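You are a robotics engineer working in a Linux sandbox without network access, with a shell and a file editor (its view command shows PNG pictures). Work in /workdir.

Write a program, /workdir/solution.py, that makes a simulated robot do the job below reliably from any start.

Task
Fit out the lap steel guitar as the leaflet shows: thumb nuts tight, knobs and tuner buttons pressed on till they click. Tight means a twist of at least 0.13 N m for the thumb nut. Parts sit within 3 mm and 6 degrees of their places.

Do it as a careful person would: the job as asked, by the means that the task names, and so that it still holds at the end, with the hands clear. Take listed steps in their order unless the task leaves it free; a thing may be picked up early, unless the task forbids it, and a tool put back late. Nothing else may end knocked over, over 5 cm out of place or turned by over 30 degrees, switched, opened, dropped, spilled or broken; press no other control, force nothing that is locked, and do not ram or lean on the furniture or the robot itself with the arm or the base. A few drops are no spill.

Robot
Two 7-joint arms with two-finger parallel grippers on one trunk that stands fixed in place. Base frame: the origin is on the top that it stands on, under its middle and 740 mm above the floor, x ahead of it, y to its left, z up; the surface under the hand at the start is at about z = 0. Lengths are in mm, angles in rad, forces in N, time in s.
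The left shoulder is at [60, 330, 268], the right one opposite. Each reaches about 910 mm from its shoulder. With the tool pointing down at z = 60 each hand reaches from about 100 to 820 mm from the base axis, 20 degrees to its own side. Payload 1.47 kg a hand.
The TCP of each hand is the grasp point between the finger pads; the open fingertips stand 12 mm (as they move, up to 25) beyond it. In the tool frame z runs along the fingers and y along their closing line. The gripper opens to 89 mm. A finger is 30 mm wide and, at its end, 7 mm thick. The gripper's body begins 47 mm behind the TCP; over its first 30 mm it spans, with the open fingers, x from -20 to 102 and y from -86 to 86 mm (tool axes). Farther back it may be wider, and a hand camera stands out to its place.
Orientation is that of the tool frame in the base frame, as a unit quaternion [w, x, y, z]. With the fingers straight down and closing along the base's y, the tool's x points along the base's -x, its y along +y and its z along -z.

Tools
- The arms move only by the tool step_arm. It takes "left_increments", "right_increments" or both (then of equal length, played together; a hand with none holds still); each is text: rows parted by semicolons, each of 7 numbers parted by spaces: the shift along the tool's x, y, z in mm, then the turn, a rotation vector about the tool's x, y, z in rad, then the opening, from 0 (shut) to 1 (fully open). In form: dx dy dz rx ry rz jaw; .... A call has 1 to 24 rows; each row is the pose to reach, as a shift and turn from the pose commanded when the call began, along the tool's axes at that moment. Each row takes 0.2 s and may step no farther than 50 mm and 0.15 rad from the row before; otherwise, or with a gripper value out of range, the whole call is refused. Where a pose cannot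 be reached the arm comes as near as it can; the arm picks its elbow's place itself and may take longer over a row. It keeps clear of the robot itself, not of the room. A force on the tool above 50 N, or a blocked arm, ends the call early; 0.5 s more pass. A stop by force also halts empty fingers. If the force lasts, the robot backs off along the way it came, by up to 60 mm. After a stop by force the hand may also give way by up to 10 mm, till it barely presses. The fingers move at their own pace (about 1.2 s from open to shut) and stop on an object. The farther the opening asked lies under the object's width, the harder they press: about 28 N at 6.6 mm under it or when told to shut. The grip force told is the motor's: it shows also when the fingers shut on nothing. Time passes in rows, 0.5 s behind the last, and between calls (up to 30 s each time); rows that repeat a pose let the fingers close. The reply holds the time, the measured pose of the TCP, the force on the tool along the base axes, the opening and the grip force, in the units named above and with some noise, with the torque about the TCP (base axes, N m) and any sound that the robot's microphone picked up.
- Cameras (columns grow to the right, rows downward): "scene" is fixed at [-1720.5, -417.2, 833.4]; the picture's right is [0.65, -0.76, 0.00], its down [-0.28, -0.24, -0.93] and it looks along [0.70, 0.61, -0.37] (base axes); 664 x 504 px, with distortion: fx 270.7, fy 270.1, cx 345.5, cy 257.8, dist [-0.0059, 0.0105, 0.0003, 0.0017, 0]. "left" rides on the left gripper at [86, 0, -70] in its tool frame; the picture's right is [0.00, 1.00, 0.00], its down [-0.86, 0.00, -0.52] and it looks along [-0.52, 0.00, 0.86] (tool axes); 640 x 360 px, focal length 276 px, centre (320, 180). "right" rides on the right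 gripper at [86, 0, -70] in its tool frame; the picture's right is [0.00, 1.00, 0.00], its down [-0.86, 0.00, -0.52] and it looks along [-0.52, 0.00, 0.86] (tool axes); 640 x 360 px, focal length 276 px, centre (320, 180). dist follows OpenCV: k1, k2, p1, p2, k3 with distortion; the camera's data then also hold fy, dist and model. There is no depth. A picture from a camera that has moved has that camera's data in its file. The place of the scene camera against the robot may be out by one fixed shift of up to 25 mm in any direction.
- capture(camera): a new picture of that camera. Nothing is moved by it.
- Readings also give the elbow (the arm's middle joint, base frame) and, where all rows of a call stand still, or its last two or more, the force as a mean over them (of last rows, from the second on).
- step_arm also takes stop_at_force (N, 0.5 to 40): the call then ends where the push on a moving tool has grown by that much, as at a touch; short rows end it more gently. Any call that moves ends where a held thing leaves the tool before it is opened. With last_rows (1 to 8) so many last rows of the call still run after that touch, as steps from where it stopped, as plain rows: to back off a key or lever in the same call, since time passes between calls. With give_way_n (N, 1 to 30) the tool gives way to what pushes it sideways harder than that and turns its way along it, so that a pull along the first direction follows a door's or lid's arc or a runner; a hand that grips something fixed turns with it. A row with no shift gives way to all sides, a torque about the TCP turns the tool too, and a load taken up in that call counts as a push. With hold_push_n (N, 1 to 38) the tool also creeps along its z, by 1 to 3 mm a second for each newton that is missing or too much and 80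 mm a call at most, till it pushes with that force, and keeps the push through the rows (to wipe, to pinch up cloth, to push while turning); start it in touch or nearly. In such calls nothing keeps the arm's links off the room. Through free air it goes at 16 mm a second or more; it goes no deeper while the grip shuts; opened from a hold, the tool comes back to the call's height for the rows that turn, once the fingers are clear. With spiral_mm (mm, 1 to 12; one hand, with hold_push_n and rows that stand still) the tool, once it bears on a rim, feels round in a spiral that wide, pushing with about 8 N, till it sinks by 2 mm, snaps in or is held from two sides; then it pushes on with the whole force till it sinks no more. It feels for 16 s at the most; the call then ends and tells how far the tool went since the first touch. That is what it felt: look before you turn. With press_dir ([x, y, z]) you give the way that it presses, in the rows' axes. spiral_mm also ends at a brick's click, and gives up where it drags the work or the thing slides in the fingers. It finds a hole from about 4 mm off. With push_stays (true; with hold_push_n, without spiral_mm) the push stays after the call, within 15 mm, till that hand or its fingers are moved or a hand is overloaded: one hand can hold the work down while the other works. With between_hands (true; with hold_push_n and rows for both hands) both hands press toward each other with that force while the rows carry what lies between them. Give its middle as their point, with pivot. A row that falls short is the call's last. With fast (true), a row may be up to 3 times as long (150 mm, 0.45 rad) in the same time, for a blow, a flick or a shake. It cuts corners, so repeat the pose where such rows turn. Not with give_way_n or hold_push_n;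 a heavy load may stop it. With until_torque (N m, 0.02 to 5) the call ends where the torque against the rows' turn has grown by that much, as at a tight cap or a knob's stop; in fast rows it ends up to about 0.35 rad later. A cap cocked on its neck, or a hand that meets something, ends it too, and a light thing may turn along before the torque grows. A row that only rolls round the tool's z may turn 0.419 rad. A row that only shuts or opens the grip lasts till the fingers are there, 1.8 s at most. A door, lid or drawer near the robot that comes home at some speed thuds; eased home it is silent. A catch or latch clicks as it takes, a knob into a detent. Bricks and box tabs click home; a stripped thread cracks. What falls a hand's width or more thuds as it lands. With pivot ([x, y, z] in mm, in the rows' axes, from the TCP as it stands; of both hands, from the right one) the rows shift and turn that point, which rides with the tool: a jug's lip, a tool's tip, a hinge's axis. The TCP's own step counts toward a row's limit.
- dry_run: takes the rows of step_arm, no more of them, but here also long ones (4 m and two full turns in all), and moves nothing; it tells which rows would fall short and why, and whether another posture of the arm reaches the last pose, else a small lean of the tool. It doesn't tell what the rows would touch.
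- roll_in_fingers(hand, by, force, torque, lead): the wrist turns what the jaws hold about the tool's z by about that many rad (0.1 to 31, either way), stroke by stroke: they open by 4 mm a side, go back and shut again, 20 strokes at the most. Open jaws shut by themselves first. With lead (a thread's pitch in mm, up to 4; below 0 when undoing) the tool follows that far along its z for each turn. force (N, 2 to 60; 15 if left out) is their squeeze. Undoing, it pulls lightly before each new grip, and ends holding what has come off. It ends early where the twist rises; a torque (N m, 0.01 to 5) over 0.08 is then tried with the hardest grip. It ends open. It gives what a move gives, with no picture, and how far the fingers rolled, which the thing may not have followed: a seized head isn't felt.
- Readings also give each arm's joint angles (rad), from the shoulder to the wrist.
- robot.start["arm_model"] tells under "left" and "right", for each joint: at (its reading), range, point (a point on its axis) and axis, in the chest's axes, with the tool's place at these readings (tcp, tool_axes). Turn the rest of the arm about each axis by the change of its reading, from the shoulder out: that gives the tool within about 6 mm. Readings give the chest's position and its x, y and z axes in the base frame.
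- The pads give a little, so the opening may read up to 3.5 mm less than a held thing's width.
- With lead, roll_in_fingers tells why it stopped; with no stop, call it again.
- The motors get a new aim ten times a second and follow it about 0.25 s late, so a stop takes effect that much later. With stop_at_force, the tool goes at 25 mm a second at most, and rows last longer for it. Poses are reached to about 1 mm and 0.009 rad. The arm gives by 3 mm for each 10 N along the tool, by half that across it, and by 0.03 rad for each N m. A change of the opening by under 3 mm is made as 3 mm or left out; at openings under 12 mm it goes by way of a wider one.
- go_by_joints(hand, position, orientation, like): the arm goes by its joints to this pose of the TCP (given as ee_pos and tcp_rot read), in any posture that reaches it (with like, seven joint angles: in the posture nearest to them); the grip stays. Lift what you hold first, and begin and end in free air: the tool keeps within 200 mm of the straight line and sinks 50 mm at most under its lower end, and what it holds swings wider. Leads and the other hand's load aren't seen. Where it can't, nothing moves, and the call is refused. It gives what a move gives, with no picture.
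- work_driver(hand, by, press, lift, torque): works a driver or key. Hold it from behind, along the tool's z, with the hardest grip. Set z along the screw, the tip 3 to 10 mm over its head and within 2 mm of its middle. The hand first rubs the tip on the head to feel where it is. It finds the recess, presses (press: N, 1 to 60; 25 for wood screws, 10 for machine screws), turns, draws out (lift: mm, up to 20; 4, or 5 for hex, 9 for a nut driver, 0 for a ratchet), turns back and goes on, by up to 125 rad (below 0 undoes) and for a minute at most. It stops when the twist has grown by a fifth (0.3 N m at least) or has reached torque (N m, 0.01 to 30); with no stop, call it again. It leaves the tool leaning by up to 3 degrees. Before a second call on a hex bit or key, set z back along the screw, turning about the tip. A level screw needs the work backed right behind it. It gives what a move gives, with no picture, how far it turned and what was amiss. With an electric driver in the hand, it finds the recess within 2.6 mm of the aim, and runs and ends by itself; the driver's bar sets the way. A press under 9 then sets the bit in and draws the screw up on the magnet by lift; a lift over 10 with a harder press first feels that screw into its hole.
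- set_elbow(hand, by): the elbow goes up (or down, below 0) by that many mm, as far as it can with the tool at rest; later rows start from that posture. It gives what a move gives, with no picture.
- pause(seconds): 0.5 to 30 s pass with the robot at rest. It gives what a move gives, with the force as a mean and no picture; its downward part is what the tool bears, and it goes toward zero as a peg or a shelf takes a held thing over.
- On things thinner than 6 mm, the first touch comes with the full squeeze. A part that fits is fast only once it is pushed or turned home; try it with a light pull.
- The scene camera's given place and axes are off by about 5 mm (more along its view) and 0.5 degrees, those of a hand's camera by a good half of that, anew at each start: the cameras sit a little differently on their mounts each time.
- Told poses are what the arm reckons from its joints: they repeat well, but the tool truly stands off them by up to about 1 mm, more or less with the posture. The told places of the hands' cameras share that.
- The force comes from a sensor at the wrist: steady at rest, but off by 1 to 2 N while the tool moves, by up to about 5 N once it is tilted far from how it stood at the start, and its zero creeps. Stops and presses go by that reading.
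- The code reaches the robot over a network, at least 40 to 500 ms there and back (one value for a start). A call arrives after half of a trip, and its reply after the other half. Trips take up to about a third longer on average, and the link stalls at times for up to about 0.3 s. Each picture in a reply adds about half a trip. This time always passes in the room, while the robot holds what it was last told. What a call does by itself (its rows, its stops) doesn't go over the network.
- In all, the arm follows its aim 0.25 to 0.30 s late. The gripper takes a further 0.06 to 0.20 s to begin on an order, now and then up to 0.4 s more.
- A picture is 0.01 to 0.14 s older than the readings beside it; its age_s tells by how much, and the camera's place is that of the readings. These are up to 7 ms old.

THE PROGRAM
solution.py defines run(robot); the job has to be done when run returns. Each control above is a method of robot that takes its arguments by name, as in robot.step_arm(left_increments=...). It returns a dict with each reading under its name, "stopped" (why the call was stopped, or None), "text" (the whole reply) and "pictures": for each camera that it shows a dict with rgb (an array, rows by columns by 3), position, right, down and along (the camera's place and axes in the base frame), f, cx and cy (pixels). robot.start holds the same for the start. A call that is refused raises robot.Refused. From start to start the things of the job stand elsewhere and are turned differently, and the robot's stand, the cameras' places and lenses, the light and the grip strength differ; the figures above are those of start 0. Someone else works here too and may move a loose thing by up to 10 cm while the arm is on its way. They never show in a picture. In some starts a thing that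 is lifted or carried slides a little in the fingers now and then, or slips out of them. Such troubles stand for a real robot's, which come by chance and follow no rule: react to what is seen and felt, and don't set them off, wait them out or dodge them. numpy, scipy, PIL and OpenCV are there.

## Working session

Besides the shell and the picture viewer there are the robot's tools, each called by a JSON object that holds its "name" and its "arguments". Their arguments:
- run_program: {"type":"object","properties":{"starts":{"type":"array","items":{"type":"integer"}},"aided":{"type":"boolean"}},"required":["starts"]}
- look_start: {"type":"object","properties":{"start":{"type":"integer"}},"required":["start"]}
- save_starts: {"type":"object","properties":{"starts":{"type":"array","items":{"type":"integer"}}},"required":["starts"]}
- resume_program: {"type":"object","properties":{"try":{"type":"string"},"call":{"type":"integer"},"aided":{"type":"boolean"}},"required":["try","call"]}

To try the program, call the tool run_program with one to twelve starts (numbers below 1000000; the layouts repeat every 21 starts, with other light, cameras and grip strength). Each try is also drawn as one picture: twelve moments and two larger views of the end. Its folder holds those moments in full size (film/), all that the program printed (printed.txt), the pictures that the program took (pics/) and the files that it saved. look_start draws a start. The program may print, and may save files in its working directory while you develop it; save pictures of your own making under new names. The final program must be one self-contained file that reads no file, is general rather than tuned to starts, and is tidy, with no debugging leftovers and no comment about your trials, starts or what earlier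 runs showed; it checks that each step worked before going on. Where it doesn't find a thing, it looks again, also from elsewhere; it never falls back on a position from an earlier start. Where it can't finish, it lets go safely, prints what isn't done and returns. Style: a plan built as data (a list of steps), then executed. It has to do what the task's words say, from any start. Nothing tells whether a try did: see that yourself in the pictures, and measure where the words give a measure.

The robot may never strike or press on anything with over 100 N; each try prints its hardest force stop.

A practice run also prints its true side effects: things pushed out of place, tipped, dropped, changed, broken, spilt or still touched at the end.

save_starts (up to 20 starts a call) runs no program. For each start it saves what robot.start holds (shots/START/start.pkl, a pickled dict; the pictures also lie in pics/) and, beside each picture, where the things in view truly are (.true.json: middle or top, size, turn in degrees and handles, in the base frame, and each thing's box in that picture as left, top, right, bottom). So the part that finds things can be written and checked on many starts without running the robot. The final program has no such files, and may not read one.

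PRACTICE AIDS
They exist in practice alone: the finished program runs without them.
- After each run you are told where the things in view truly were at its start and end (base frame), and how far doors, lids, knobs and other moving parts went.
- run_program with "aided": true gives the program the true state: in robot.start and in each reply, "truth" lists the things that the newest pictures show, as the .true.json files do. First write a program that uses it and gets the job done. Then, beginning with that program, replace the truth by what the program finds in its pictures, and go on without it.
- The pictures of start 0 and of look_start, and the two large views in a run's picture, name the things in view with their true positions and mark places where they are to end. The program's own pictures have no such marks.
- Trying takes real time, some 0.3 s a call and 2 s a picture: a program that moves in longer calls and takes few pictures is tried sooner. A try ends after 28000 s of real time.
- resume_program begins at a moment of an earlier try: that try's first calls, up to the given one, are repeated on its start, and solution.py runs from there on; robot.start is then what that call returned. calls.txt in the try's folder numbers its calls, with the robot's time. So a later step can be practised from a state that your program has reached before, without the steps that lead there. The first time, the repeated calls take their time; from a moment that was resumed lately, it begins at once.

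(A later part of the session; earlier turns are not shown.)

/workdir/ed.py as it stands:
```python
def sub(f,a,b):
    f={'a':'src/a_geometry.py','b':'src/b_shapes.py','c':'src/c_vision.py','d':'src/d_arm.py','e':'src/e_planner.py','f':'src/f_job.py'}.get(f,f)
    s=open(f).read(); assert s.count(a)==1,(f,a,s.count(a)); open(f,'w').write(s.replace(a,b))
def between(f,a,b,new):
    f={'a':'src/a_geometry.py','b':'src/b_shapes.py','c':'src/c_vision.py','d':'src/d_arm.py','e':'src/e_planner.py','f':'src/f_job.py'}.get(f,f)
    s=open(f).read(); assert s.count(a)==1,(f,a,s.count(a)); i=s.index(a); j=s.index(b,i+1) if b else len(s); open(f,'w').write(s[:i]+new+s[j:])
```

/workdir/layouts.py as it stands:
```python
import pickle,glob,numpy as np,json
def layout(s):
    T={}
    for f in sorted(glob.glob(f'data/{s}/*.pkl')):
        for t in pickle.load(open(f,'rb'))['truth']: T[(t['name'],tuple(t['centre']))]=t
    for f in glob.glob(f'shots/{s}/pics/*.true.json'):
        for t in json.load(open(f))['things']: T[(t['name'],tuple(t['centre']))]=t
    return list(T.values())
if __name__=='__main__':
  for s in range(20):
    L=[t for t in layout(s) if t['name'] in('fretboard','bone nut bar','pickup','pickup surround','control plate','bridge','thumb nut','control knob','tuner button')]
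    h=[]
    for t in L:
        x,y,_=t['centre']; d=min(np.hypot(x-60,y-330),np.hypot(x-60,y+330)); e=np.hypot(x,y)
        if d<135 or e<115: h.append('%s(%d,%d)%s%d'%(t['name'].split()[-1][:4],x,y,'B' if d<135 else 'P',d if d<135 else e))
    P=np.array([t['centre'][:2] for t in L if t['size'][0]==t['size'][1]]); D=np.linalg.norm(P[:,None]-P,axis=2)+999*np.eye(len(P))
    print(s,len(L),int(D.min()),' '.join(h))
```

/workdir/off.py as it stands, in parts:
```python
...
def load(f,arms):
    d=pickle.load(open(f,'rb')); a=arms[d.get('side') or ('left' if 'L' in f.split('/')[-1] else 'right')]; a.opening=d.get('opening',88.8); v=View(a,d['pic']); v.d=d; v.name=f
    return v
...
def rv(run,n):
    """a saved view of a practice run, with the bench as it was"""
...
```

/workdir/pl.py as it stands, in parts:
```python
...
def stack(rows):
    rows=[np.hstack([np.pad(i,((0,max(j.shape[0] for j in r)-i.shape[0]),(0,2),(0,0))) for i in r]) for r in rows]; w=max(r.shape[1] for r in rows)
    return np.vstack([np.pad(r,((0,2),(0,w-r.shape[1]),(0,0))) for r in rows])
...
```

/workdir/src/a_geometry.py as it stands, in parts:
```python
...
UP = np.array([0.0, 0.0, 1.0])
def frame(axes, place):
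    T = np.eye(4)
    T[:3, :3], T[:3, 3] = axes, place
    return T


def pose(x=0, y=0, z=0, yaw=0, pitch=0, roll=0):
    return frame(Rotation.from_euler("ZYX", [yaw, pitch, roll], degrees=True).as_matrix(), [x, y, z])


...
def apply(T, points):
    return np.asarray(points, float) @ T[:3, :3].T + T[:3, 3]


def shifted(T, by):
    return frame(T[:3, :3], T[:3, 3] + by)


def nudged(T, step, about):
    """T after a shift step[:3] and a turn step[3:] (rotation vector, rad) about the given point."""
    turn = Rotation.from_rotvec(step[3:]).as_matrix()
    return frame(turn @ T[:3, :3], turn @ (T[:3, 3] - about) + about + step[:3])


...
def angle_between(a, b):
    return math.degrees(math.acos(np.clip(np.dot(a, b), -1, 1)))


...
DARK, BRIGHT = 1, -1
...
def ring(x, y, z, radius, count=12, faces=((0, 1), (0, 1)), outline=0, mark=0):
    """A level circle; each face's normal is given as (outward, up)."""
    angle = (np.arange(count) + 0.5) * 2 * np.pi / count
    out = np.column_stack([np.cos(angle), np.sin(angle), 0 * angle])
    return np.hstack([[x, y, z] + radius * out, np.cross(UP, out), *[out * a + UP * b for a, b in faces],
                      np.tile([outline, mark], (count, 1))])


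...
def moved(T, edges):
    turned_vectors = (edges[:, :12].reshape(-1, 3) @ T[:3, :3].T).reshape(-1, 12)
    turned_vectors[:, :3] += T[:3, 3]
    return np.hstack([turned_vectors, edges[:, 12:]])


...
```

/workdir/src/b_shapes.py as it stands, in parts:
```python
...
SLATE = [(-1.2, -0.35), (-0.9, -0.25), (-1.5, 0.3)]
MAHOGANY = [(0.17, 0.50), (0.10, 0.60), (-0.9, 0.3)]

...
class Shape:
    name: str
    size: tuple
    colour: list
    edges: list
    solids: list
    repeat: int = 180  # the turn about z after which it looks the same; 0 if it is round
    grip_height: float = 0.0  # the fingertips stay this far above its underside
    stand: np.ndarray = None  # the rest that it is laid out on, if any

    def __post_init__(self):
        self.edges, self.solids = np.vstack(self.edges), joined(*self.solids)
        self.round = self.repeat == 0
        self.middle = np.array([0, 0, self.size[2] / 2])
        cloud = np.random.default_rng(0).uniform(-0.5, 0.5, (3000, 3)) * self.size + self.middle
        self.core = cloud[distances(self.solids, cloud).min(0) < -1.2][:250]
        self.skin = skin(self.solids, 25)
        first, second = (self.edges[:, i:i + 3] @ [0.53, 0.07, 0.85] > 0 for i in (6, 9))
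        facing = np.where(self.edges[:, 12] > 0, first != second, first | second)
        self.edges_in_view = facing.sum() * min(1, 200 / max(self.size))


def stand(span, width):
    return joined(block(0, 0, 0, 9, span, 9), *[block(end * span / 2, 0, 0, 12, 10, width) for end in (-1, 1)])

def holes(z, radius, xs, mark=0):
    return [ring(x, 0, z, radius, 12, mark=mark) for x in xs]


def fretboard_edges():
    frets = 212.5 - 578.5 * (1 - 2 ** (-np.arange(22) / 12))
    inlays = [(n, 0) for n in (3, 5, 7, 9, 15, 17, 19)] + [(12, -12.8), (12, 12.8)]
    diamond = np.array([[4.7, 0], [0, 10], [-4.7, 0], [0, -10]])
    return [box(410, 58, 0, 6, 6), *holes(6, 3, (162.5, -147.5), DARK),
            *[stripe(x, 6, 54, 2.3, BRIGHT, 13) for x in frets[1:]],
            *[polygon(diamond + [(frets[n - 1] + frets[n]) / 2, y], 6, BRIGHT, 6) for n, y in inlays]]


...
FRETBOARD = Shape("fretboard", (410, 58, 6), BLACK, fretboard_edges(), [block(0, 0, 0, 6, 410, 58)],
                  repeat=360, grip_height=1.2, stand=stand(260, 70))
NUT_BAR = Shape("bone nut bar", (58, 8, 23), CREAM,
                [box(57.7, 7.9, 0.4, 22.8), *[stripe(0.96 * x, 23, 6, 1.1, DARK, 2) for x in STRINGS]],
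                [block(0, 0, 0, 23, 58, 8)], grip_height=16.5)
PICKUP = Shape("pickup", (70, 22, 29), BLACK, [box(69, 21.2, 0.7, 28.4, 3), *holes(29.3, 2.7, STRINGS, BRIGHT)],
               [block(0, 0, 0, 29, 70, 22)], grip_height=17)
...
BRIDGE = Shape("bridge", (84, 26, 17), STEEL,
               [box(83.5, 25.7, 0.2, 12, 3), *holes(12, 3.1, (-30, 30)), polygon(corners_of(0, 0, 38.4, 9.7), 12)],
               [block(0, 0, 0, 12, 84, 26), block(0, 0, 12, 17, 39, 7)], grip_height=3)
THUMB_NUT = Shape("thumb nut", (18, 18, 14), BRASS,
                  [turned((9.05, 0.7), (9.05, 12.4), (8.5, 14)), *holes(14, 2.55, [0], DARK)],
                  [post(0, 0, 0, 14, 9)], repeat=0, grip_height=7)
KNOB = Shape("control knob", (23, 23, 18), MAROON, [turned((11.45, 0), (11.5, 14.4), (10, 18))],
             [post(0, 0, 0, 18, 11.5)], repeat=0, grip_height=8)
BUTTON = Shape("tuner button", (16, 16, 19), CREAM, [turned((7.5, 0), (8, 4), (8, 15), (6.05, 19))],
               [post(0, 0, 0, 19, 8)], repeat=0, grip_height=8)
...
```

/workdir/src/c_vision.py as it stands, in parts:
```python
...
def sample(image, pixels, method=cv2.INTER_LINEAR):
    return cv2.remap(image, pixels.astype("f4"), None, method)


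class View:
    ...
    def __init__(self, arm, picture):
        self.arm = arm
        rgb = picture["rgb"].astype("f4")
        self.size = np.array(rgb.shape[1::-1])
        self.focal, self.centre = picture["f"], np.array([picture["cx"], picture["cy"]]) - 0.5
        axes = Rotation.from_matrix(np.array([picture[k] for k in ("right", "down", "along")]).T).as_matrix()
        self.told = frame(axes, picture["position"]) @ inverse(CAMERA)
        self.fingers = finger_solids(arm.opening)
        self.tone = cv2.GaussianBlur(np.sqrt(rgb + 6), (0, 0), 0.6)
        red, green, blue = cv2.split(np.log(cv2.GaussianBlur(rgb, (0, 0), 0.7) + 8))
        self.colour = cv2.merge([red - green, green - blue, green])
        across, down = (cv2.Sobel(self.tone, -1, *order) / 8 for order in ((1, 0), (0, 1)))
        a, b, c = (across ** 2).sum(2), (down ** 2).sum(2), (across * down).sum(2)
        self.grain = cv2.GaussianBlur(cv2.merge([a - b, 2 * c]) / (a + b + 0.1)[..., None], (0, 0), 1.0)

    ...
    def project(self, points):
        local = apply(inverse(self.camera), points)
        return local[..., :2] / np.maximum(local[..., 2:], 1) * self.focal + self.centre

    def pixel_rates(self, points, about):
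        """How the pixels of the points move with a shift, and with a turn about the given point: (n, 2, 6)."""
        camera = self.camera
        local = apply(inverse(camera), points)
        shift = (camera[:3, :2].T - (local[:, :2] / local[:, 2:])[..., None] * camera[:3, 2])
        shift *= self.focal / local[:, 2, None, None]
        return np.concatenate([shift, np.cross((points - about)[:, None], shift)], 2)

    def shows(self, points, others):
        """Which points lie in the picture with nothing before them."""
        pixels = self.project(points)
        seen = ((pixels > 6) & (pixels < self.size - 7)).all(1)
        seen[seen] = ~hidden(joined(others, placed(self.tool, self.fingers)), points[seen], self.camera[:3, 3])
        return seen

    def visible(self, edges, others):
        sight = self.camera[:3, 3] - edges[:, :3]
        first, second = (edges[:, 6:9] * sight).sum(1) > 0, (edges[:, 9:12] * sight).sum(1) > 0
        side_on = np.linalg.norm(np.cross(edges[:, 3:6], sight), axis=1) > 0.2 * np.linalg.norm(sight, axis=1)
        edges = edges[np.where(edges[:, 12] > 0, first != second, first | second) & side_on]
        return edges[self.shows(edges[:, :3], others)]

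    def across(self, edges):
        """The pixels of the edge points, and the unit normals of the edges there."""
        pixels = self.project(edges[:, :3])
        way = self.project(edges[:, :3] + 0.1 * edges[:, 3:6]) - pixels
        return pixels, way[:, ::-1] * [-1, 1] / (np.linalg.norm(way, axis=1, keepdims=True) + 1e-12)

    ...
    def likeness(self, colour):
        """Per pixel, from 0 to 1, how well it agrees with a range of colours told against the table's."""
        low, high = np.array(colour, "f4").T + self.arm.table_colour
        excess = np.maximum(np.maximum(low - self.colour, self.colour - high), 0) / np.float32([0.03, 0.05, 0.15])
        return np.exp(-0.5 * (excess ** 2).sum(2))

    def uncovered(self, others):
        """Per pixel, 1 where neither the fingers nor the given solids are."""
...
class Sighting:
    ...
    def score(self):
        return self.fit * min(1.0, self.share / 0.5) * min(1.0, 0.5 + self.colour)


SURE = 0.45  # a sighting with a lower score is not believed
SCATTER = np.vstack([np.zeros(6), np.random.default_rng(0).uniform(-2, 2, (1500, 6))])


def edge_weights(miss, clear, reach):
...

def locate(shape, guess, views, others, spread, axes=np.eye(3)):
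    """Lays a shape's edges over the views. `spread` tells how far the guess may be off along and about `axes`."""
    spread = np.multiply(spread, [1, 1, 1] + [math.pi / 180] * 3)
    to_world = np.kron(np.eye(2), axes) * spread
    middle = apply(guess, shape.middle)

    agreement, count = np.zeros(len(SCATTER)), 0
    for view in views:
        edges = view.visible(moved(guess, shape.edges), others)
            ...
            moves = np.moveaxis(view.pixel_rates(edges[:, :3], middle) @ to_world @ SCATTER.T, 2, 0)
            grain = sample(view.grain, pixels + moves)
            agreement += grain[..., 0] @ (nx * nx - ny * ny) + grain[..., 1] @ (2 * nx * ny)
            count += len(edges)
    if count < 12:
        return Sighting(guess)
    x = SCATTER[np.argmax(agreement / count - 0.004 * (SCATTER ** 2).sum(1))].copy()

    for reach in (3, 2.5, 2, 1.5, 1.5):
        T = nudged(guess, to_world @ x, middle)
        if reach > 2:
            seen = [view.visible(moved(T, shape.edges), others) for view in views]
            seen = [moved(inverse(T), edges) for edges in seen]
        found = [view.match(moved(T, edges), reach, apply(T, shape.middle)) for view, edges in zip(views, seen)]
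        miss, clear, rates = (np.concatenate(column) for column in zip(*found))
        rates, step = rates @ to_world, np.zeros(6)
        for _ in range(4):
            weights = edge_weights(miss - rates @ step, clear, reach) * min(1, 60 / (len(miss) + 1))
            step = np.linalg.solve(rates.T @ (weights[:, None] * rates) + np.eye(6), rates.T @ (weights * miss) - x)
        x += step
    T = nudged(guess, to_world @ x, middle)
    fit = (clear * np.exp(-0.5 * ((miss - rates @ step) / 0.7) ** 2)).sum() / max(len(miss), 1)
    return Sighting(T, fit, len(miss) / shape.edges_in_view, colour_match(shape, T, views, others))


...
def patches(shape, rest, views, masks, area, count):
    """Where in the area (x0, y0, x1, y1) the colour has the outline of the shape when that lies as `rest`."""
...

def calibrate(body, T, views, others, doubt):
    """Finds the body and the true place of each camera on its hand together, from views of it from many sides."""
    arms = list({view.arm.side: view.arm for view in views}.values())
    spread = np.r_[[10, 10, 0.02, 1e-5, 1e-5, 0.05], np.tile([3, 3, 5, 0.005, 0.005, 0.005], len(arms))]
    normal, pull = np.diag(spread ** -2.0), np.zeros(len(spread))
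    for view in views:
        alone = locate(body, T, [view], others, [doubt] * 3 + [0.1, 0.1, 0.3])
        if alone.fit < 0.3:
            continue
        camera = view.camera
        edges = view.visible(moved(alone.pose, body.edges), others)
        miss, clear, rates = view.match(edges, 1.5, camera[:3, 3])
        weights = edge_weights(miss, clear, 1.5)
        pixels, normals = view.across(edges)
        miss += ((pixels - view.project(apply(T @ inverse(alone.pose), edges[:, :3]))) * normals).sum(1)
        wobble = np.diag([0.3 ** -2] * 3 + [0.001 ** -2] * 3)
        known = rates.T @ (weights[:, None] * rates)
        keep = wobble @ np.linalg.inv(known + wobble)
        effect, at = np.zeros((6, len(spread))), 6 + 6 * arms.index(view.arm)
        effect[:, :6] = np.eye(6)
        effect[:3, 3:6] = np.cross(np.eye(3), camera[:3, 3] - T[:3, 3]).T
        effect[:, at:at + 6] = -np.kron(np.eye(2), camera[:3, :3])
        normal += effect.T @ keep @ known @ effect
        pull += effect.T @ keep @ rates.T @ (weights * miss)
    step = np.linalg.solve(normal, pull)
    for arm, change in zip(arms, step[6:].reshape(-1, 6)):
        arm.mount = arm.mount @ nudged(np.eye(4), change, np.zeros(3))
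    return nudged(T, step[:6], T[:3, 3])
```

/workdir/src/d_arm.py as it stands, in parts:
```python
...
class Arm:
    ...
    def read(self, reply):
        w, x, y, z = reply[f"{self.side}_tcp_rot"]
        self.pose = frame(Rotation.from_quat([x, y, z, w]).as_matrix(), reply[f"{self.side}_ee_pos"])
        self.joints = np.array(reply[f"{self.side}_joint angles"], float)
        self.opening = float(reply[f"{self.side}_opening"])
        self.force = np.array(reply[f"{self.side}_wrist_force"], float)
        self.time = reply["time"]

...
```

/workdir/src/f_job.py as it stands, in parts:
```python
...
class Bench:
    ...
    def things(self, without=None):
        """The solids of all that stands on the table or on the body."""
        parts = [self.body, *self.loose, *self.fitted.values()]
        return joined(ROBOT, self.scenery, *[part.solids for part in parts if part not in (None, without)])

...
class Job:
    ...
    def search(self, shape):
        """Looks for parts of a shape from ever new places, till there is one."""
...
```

View /workdir/v/m.png

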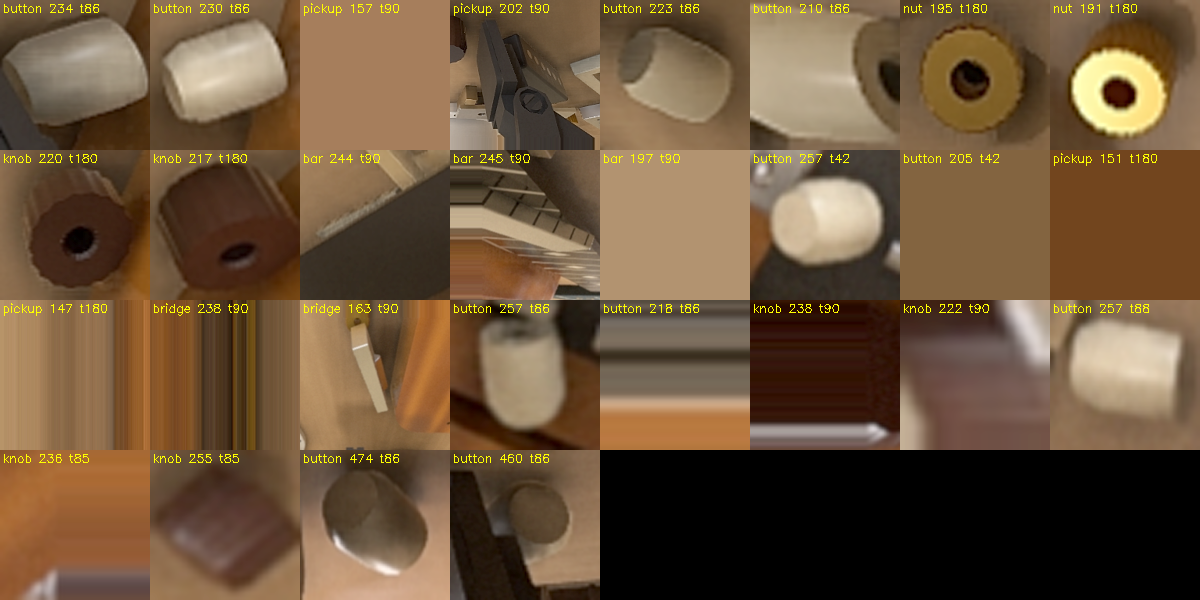

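```bash
cd /workdir; cat > t_und.py <<'E'
from off import *
def radial(run,n,c,z,rmax):
    v=rv(run,n); best=None
    a=np.linspace(0,2*np.pi,48,endpoint=False); r=np.arange(0.5,rmax,0.1); circ=np.stack([np.cos(a),np.sin(a),0*a],1)
    for dx in np.arange(-2,2.1,.2):
        for dy in np.arange(-2,2.1,.2):
            P=np.array([c[0]+dx,c[1]+dy,z])+r[:,None,None]*circ; I=sample(v.tone,v.project(P),cv2.INTER_CUBIC).sum(2); s=(np.diff(I.mean(1))**2)[:40].sum()
            if best is None or s>best[0]: best=s,dx,dy,I
    g=np.diff(best[3],axis=0); rr=r[1:]-.05
    print(run,n,'c',np.round(best[1:3],1),'hole',rr[g.mean(1)[:45].argmax()].round(2),'rim',np.percentile(rr[60:][np.abs(g[60:]).argmax(0)],[25,50,75]).round(2))
    P=np.array([c[0]+best[1],c[1]+best[2],z])+np.stack(np.meshgrid(np.linspace(-14,14,200),np.linspace(-14,14,200),[0]),-1)[:,:,0]
    return (255*(sample(v.d['pic']['rgb'][:,:,::-1].copy(),v.project(P),cv2.INTER_CUBIC)/255)**.75).astype('u1')
ims=[radial('024_start10',n,(360,-460),14,11) for n in (191,193,195)]+[radial('024_start10',n,(279,-230),18,14) for n in (220,217,210)]
ims+=[radial('024_start10',n,(179,-359),14,11) for n in (144,146,148)]+[radial('024_start3',n,(196,-172),14,11) for n in (74,76,78)]
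cv2.imwrite('v/m.png',np.vstack([np.hstack(ims[:6]),np.hstack(ims[6:])]))
E
python3 t_und.py
```

```text
024_start10 191 c [-0.6  0.2] hole 3.25 rim [8.45 8.6  8.75]
024_start10 193 c [-0.4  0.4] hole 3.15 rim [8.45 8.55 8.75]
024_start10 195 c [-0.4  0.2] hole 3.45 rim [8.42 8.65 8.95]
024_start10 220 c [-0.6  0.4] hole 3.35 rim [11.05 11.35 12.07]
024_start10 217 c [-1.4  1. ] hole 3.15 rim [11.07 12.1  12.85]
024_start10 210 c [-2. -2.] hole 0.55 rim [6.55 6.55 8.2 ]
024_start10 144 c [-0.2 -0.2] hole 2.65 rim [8.45 8.55 8.65]
024_start10 146 c [-0.2 -0.2] hole 2.75 rim [8.25 8.8  9.25]
024_start10 148 c [-0.4 -0. ] hole 2.35 rim [8.95 9.35 9.75]
024_start3 74 c [ 2.  -1.2] hole 4.65 rim [7.02 8.65 9.97]
024_start3 76 c [2.  0.2] hole 2.25 rim [ 7.15  8.   10.  ]
024_start3 78 c [ 1.2 -2. ] hole 3.65 rim [ 7.55  9.05 10.1 ]
```

View /workdir/v/m.png

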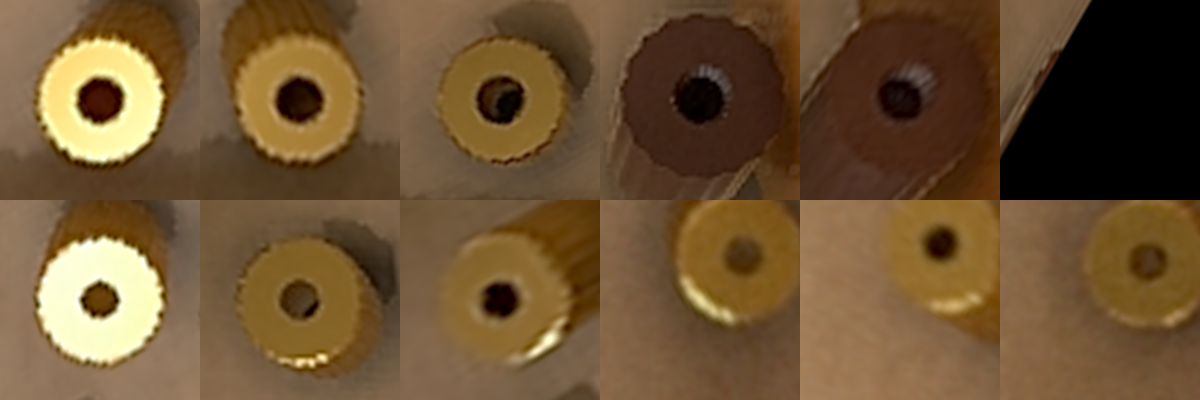

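```bash
cd /workdir; python3 - <<'E'
from ed import *
sub('b','''def fretboard_edges():''','''def bore(radius):
    """The mouth of the hole in a round part's underside."""
    return moved(pose(roll=180), ring(0, 0, 0, radius, 20, mark=DARK))


def fretboard_edges():''')
sub('b','*holes(14, 2.55, [0], DARK)],','ring(0, 0, 14, 2.55, 20, mark=DARK), bore(3.25)],')
sub('b','(10, 18))],','(10, 18)), bore(3.3)],')
sub('b','(6.05, 19))],','(6.05, 19)), bore(2.8)],')
sub('b','''        self.edges_in_view = facing.sum() * min(1, 200 / max(self.size))
''','''        self.edges_in_view = facing.sum() * min(1, 200 / max(self.size))
        _, width, height = self.size
        on_its_side = [pose(0, height / 2, width / 2, roll=90)] if width < 2 * height else []
        self.attitudes = [pose(), *on_its_side, pose(z=height, roll=180)]  # how it can lie on a flat top
''')
between('c','def locate(shape','    for reach in (3, 2.5','''def agreement(shape, T, views, others, steps):
    """For each small step (6 by n) away from the pose T, how well the shape's edges then run with the pictures' grain."""
    total, count = np.zeros(steps.shape[1]), 0
    for view in views:
        edges = view.visible(moved(T, shape.edges), others)
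        edges = edges[::len(edges) // 160 + 1]
        if len(edges):
            pixels, normals = view.across(edges)
            nx, ny = normals.T
            grain = sample(view.grain, pixels + view.pixel_moves(edges[:, :3], apply(T, shape.middle), steps))
            total += grain[..., 0] @ (nx * nx - ny * ny) + grain[..., 1] @ (2 * nx * ny)
            count += len(edges)
    return total / max(count, 12)


def locate(shape, guess, views, others, spread, axes=np.eye(3)):
    """Lays a shape's edges over the views. `spread` tells how far the guess may be off along and about `axes`."""
    to_world = np.kron(np.eye(2), axes) * np.multiply(spread, [1, 1, 1] + [math.pi / 180] * 3)
    middle = apply(guess, shape.middle)
    scores = agreement(shape, guess, views, others, to_world @ SCATTER.T)
    x = SCATTER[np.argmax(scores - 0.004 * (SCATTER ** 2).sum(1))].copy()

''')
sub('c','''        rates, step = rates @ to_world, np.zeros(6)
''','''        if len(miss) < 12:
            return Sighting(guess)
        rates, step = rates @ to_world, np.zeros(6)
''')
sub('c','''.sum() / max(len(miss), 1)
    return Sighting(T, fit''','''.mean()
    return Sighting(T, fit''')
sub('c','''    def shows(self, points, others):''','''    def pixel_moves(self, points, about, steps):
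        return np.moveaxis(self.pixel_rates(points, about) @ steps, 2, 0)

    def shows(self, points, others):''')
sub('c','''        low, high = np.array(colour, "f4").T + self.arm.table_colour
        excess = np.maximum(np.maximum(low - self.colour, self.colour - high), 0) / np.float32([0.03, 0.05, 0.15])
        return np.exp(-0.5 * (excess ** 2).sum(2))
''','''        if colour not in self.likenesses:
            low, high = np.array(colour, "f4").T + self.arm.table_colour
            excess = np.maximum(np.maximum(low - self.colour, self.colour - high), 0) / np.float32([0.03, 0.05, 0.15])
            self.likenesses[colour] = np.exp(-0.5 * (excess ** 2).sum(2))
        return self.likenesses[colour]
''')
sub('c','''        self.colour = cv2.merge([red - green, green - blue, green])
''','''        self.colour, self.likenesses = cv2.merge([red - green, green - blue, green]), {}
''')
import re
s=open('src/b_shapes.py').read()
s=re.sub(r'^([A-Z]+) = \[(\(-?[\d.]+, .*\))\]$',lambda m:'%s = (%s)'%(m[1],m[2]) if m[1] in('CREAM','STEEL','BLACK','BRASS','MAROON','SLATE','MAHOGANY') else m[0],s,flags=re.M).replace('    colour: list','    colour: tuple')
open('src/b_shapes.py','w').write(s)
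sub('c','''        return self.fit * min(1.0, self.share / 0.5) * min(1.0, 0.5 + self.colour)
''','''        return self.fit * min(1.0, self.share / 0.5) * min(1.0, 0.5 + self.colour)

    @property
    def evidence(self):
        """Grows with each edge that is borne out, so it also tells a marked face from a plain one."""
        return (self.fit - 0.4) * self.share * min(1.0, 0.5 + self.colour)
''')
sub('c','''def calibrate(''','''def grope(shape, T, views, others, spread):
    """Works toward the pose that best covers the shape's colour and edges, by ever smaller trial steps."""
    for size in 0.62 ** np.arange(6):
        steps = (SCATTER[:400] * size * np.multiply(spread, [1, 1, 1] + [math.pi / 180] * 3)).T
        middle, points, covered = apply(T, shape.middle), apply(T, shape.core[:90]), [np.zeros((400, 1))]
        for view in views:
            seen = points[view.shows(points, others)]
            if len(seen):
                covered.append(sample(view.likeness(shape.colour), view.project(seen) + view.pixel_moves(seen, middle, steps)))
        scores = np.hstack(covered).mean(1) + agreement(shape, T, views, others, steps)
        T = nudged(T, steps[:, np.argsort(-scores)[:6]].mean(1), middle)
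    return T


def find_fallen(shape, views, others, area, hints=()):
    """Sightings, the best first, of a shape that may lie in the area in any attitude, on the table or on something."""
    masks = [view.uncovered(others) for view in views]
    guesses = list(hints)
    for level in (0, 20, 40):
        for attitude in shape.attitudes[:1 if shape.round else -1]:
            for T in patches(shape, shifted(attitude, level * UP), views, masks, area, 3):
                middle = apply(T, shape.middle)
                if shape.round:
                    turns = [pose(), pose(roll=180), *[pose(yaw=yaw, roll=90) for yaw in range(0, 360, 60)]]
                else:
                    turns = [T @ pose(yaw=yaw, roll=roll) for yaw in range(0, 360, shape.repeat) for roll in (0, 180)]
                    turns += [pose(yaw=180) @ turn for turn in turns] if shape.repeat == 360 else []
                guesses += [frame(turn[:3, :3], middle) @ pose(*-shape.middle) for turn in turns]
    swing = min(15, 900 / max(shape.size))
    sightings = []
    for guess in guesses:
        T = grope(shape, guess, views, others, [4, 4, 6, 12, 12, swing])
        sightings.append(locate(shape, T, views, others, [1, 1, 1, 3, 3, swing / 5]))
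    return sorted(sightings, key=lambda s: -s.evidence)


def calibrate(''')
E
cat > t_fall2.py <<'E'
from off import *
CASES=[('024_start10',(165,167,169),BUTTON,(325,136)),('024_start10',(171,173,175),BUTTON,(325,136)),('024_start10',(191,193,195),THUMB_NUT,(360,-460)),('024_start10',(144,146,148),THUMB_NUT,(179,-359)),
('024_start10',(210,212,214),PICKUP,(168,-223)),('024_start10',(125,127,129),PICKUP,(168,-223)),('024_start10',(210,212,214,217,220),KNOB,(279,-230)),('024_start10',(49,51,53),NUT_BAR,(254,71)),('024_start10',(55,57,59),NUT_BAR,(254,71)),
('024_start3',(49,51,53),NUT_BAR,(197,203)),('024_start3',(55,57,59),NUT_BAR,(197,203)),('024_start3',(159,161,163),BRIDGE,(217,-214)),('024_start3',(138,140,142),PICKUP,(190,-90)),('024_start3',(253,255,257),BUTTON,(311,422)),
('024_start3',(253,255,257),BUTTON,(257,412)),('024_start3',(253,255,257),BUTTON,(318,371)),('022_start1',(48,50,52),FRETBOARD,(294,100)),('024_start10',(242,244,246),FRETBOARD,(271,48))]
def truth_at(run,shape,xy):
    for f in sorted(glob.glob(f'runs/{run}/v*.pkl'))[::-1]:
        for t in pickle.load(open(f,'rb'))['truth'] or []:
            if t['name']==shape.name and math.dist(t['centre'][:2],xy)<2.5: return t
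if __name__=='__main__':
  for i,(run,ns,shape,xy) in enumerate(CASES):
    if sys.argv[1:] and str(i) not in sys.argv[1:]: continue
    V=[rv(run,n) for n in ns]; b=V[0].b; t=truth_at(run,shape,xy); t0=time.time()
    r=35 if shape.round else 100; S=find_fallen(shape,V,b.things(),(xy[0]-r,xy[1]-r,xy[0]+r,xy[1]+r))
    print(i,run,ns,shape.name,t['centre'],'tilt',t['tilt'],'%d guesses %.0fs'%(len(S),time.time()-t0)); shown=[]
    for s in S:
        if len(shown)<3 and all(angle_between(s.pose[:3,2],o.pose[:3,2])>20 or math.dist(apply(s.pose,shape.middle),apply(o.pose,shape.middle))>4 for o in shown):
            shown.append(s); print('     err',(apply(s.pose,shape.middle)-t['centre']).round(1),'tilt %.0f dir %.0f'%(angle_between(s.pose[:3,2],UP),math.degrees(math.atan2(s.pose[1,2],s.pose[0,2]))),'ev %.2f fit %.2f share %.2f col %.2f'%(s.evidence,s.fit,s.share,s.colour))
E
(python3 t_fall2.py 0 1 2 3 4 5 6 7 8 > /tmp/p1.txt & python3 t_fall2.py 9 10 11 12 13 14 15 16 17 > /tmp/p2.txt; wait); cat /tmp/p1.txt /tmp/p2.txt
```

```text
0 024_start10 (165, 167, 169) tuner button [325.0, 136.0, 8.0] tilt 86 72 guesses 5s
     err [-0.7 -0.  -2.3] tilt 89 dir -159 ev 0.94 fit 0.78 share 2.51 col 0.87
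     err [ 0.6  0.5 -1.6] tilt 80 dir 21 ev 0.62 fit 0.63 share 2.76 col 0.74
     err [-0.7  0.6  0.2] tilt 25 dir 43 ev 0.37 fit 0.53 share 2.89 col 0.78
1 024_start10 (171, 173, 175) tuner button [325.0, 136.0, 8.0] tilt 86 72 guesses 5s
     err [-1.  -0.1 -0.7] tilt 86 dir -159 ev 0.67 fit 0.80 share 1.70 col 0.85
     err [-0.1  0.2 -0.3] tilt 90 dir 22 ev 0.39 fit 0.60 share 1.92 col 0.75
     err [0.8 0.1 0.5] tilt 70 dir 14 ev 0.32 fit 0.62 share 1.46 col 0.59
2 024_start10 (191, 193, 195) thumb nut [360.0, -460.0, 7.0] tilt 180 72 guesses 5s
     err [-0.5 -0.1  0.4] tilt 177 dir -89 ev 0.91 fit 0.76 share 2.57 col 0.66
     err [-0.5 -0.   0.5] tilt 2 dir 5 ev 0.77 fit 0.66 share 2.92 col 0.62
     err [-0.4  0.6  0.1] tilt 93 dir 76 ev 0.12 fit 0.44 share 2.70 col 0.58
3 024_start10 (144, 146, 148) thumb nut [179.0, -359.0, 7.0] tilt 0 0 guesses 0s
4 024_start10 (210, 212, 214) pickup [168.0, -223.0, 11.0] tilt 90 72 guesses 6s
     err [-0.3 -0.2 -0.5] tilt 91 dir 11 ev 0.34 fit 0.67 share 1.25 col 0.99
     err [-0.2 -0.3 -0.7] tilt 90 dir -169 ev 0.22 fit 0.59 share 1.20 col 0.98
     err [-1.   4.4 11.8] tilt 98 dir 12 ev 0.05 fit 0.43 share 1.49 col 0.86
5 024_start10 (125, 127, 129) pickup [168.0, -223.0, 11.0] tilt 90 72 guesses 5s
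     err [-0.3  0.2 -0. ] tilt 89 dir 11 ev 0.78 fit 0.82 share 1.87 col 1.00
     err [-0.2  0.1 -0.2] tilt 91 dir -169 ev 0.44 fit 0.78 share 1.16 col 0.99
     err [4.3 2.3 9.3] tilt 93 dir 2 ev 0.17 fit 0.48 share 2.15 col 0.86
6 024_start10 (210, 212, 214, 217, 220) control knob [279.0, -230.0, 9.0] tilt 180 16 guesses 1s
     err [ 0.2 -0.6 -1.2] tilt 177 dir -37 ev 0.48 fit 0.62 share 2.89 col 0.25
     err [ 0.4 -0.8  0.8] tilt 13 dir 132 ev 0.10 fit 0.45 share 2.62 col 0.22
     err [-3.5  2.5  4.5] tilt 10 dir 115 ev 0.01 fit 0.40 share 2.64 col 0.27
7 024_start10 (49, 51, 53) bone nut bar [254.0, 71.0, 30.0] tilt 0 0 guesses 0s
8 024_start10 (55, 57, 59) bone nut bar [254.0, 71.0, 30.0] tilt 0 0 guesses 0s
9 024_start3 (49, 51, 53) bone nut bar [197.0, 203.0, 22.0] tilt 90 72 guesses 5s
     err [0.9 2.1 3.8] tilt 90 dir -154 ev 0.40 fit 0.66 share 1.53 col 1.00
     err [1.8 2.2 7.2] tilt 97 dir 26 ev 0.29 fit 0.55 share 2.01 col 0.99
     err [ 3.3  2.9 13. ] tilt 161 dir 25 ev 0.25 fit 0.53 share 1.83 col 0.99
10 024_start3 (55, 57, 59) bone nut bar [197.0, 203.0, 22.0] tilt 90 72 guesses 5s
     err [-3.2 -2.1 13.3] tilt 159 dir -154 ev 0.14 fit 0.47 share 1.95 col 0.95
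     err [-5. 93. -9.] tilt 92 dir 179 ev 0.10 fit 0.55 share 0.63 col 0.88
     err [-11.   13.9 -20. ] tilt 168 dir -76 ev 0.06 fit 0.61 share 0.26 col 0.73
11 024_start3 (159, 161, 163) bridge [217.0, -214.0, 20.0] tilt 90 72 guesses 7s
     err [-4.8 -0.8  0.5] tilt 90 dir -162 ev 0.40 fit 0.67 share 1.45 col 0.85
     err [-4.3 -7.7  2.5] tilt 79 dir -159 ev 0.24 fit 0.53 share 1.89 col 0.98
     err [-4.4 -5.5  6. ] tilt 79 dir -159 ev 0.16 fit 0.48 share 1.89 col 0.97
12 024_start3 (138, 140, 142) pickup [190.0, -90.0, 15.0] tilt 180 72 guesses 5s
     err [-0.5 -0.1 -1.2] tilt 179 dir 2 ev 0.27 fit 0.72 share 0.83 col 1.00
     err [ 0.1 -0.4 -2.4] tilt 106 dir 134 ev 0.08 fit 0.48 share 1.02 col 0.98
     err [-0.  -0.2 -2. ] tilt 73 dir -46 ev 0.08 fit 0.50 share 0.77 col 0.98
13 024_start3 (253, 255, 257) tuner button [311.0, 422.0, 52.0] tilt 42 24 guesses 1s
     err [-18.    4.2  -9.5] tilt 81 dir -91 ev 0.24 fit 0.68 share 0.86 col 1.00
     err [-18.2   5.   -9.3] tilt 92 dir 88 ev 0.23 fit 0.69 share 0.81 col 1.00
     err [-19.3   2.1 -12.1] tilt 10 dir -122 ev 0.11 fit 0.50 share 1.08 col 0.99
14 024_start3 (253, 255, 257) tuner button [257.0, 412.0, 8.0] tilt 88 72 guesses 4s
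     err [-0.2  1.3  0.1] tilt 85 dir -161 ev 0.89 fit 0.79 share 2.28 col 1.00
     err [-0.   1.3 -0.4] tilt 94 dir 20 ev 0.66 fit 0.75 share 1.90 col 1.00
     err [-1.5  1.2 -0.8] tilt 13 dir -141 ev 0.31 fit 0.52 share 2.64 col 1.00
15 024_start3 (253, 255, 257) tuner button [318.0, 371.0, 48.0] tilt 86 0 guesses 0s
16 022_start1 (48, 50, 52) fretboard [292.0, 99.0, 24.0] tilt 15 36 guesses 5s
     err [2.6 0.6 1.4] tilt 14 dir 161 ev 2.06 fit 0.78 share 5.46 col 0.64
     err [ 2.9 46.3 -1.4] tilt 166 dir -20 ev 0.54 fit 0.65 share 2.18 col 0.67
     err [  0.8 -22.8  -3.5] tilt 169 dir -23 ev 0.48 fit 0.64 share 1.99 col 0.64
17 024_start10 (242, 244, 246) fretboard [271.0, 48.0, 14.0] tilt 178 36 guesses 4s
     err [ -0.4 -34.8   0.5] tilt 178 dir -110 ev 0.35 fit 0.64 share 1.48 col 0.61
     err [ -0.1 -66.3   1. ] tilt 178 dir -110 ev 0.20 fit 0.56 share 1.48 col 0.37
     err [ -0.1 -97.3   2.5] tilt 178 dir -107 ev 0.11 fit 0.53 share 1.34 col 0.17
```

```bash
cd /workdir; cat > t_sc.py <<'E'
import re,glob,numpy as np,collections
F=collections.defaultdict(list); P=collections.defaultdict(list); H=collections.defaultdict(list)
for f in sorted(glob.glob('runs/02[1-3]*/printed.txt')):
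    L=open(f).read().split('\n'); name=None
    for i,l in enumerate(L):
        m=re.search(r'choose \w+ ([a-z ]+) at',l)
        if m: name=m[1]
        m=re.search(r'find ([a-z ]+) 1 (.*)',l)
        if m:
            c=[(np.linalg.norm([float(x) for x in e.split()]),float(s)) for s,e in re.findall(r'\) ([\d.]+)\(f[^)]*\) err\[([^\]]*)\]',m[2])]
            if c: F[m[1]].append(c[0][1])
        m=re.search(r'in_place (\w+) fit ([\d.]+) share ([\d.]+) col ([\d.]+)',l)
        if m: P[name].append([float(x) for x in m.groups()[1:]])
        m=re.search(r'see ([a-z ]+) fit ([\d.]+) share ([\d.]+)',l)
        if m: H[m[1]].append([float(m[2]),float(m[3])])
for k,v in F.items(): print('near',k,len(v),np.sort(v)[:6],np.median(v))
for k,v in P.items(): v=np.array(v); print('placed',k,len(v),'fit',np.sort(v[:,0])[:4],'share',np.sort(v[:,1])[:3],'col',np.sort(v[:,2])[:3],'score',np.sort(v[:,0]*np.minimum(1,.5+v[:,2]))[:3].round(2))
for k,v in H.items(): v=np.array(v); print('held',k,len(v),'fit',np.sort(v[:,0])[:5],'share',np.sort(v[:,1])[:3])
E
python3 t_sc.py
```

```text
near fretboard 20 [0.51 0.56 0.77 0.77 0.78 0.8 ] 0.845
near bone nut bar 22 [0.61 0.61 0.75 0.76 0.77 0.77] 0.81
near pickup 26 [0.74 0.75 0.77 0.78 0.79 0.8 ] 0.87
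near control plate 22 [0.71 0.73 0.73 0.74 0.78 0.78] 0.81
near pickup surround 22 [0.7  0.71 0.76 0.76 0.77 0.77] 0.83
near bridge 74 [0.59 0.62 0.64 0.66 0.67 0.67] 0.74
near control knob 50 [0.59 0.59 0.6  0.62 0.65 0.68] 0.75
near tuner button 175 [0.46 0.47 0.52 0.53 0.55 0.57] 0.75
near thumb nut 58 [0.52 0.52 0.57 0.59 0.6  0.61] 0.74
placed fretboard 9 fit [0.71 0.85 0.86 0.86] share [0.91 0.91 0.98] col [0.51 0.55 0.55] score [0.71 0.85 0.86]
placed bone nut bar 11 fit [0.78 0.78 0.78 0.8 ] share [0.67 0.74 0.76] col [0.95 0.97 0.98] score [0.78 0.78 0.78]
placed pickup 11 fit [0.72 0.74 0.77 0.79] share [0.8 0.8 0.8] col [0.78 0.78 0.82] score [0.72 0.74 0.77]
placed control plate 11 fit [0.79 0.79 0.82 0.83] share [0.63 0.65 0.69] col [0.98 0.99 1.  ] score [0.79 0.79 0.82]
placed pickup surround 10 fit [0.85 0.85 0.87 0.87] share [0.52 0.52 0.58] col [0.99 1.   1.  ] score [0.85 0.85 0.87]
placed control knob 42 fit [0.64 0.66 0.66 0.66] share [0.74 0.74 0.74] col [0.75 0.79 0.8 ] score [0.64 0.66 0.66]
placed tuner button 98 fit [0.66 0.66 0.66 0.66] share [0.43 0.45 0.45] col [0.4  0.47 0.47] score [0.66 0.66 0.66]
placed bridge 10 fit [0.58 0.67 0.69 0.69] share [0.68 0.76 0.77] col [0.96 0.98 0.98] score [0.58 0.67 0.69]
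placed thumb nut 20 fit [0.49 0.52 0.52 0.62] share [0.9  0.94 0.96] col [0.03 0.04 0.55] score [0.41 0.46 0.49]
held fretboard 10 fit [0.8  0.81 0.83 0.83 0.86] share [0.61 0.61 0.62]
held body 381 fit [0.54 0.56 0.56 0.6  0.6 ] share [0.09 0.09 0.09]
held bone nut bar 15 fit [0.71 0.74 0.76 0.78 0.79] share [0.65 0.65 0.66]
held pickup 12 fit [0.72 0.77 0.82 0.82 0.84] share [0.83 0.83 0.84]
held control plate 11 fit [0.68 0.72 0.74 0.76 0.76] share [0.7  0.71 0.71]
held pickup surround 11 fit [0.56 0.66 0.68 0.72 0.73] share [0.85 0.85 0.85]
held control knob 26 fit [0.59 0.68 0.69 0.7  0.71] share [0.65 0.67 0.67]
held tuner button 87 fit [0.05 0.69 0.7  0.71 0.71] share [0.61 0.61 0.63]
held bridge 16 fit [0.52 0.54 0.63 0.65 0.65] share [0.66 0.73 0.76]
held thumb nut 27 fit [0.69 0.71 0.75 0.76 0.77] share [0.59 0.59 0.6 ]
```

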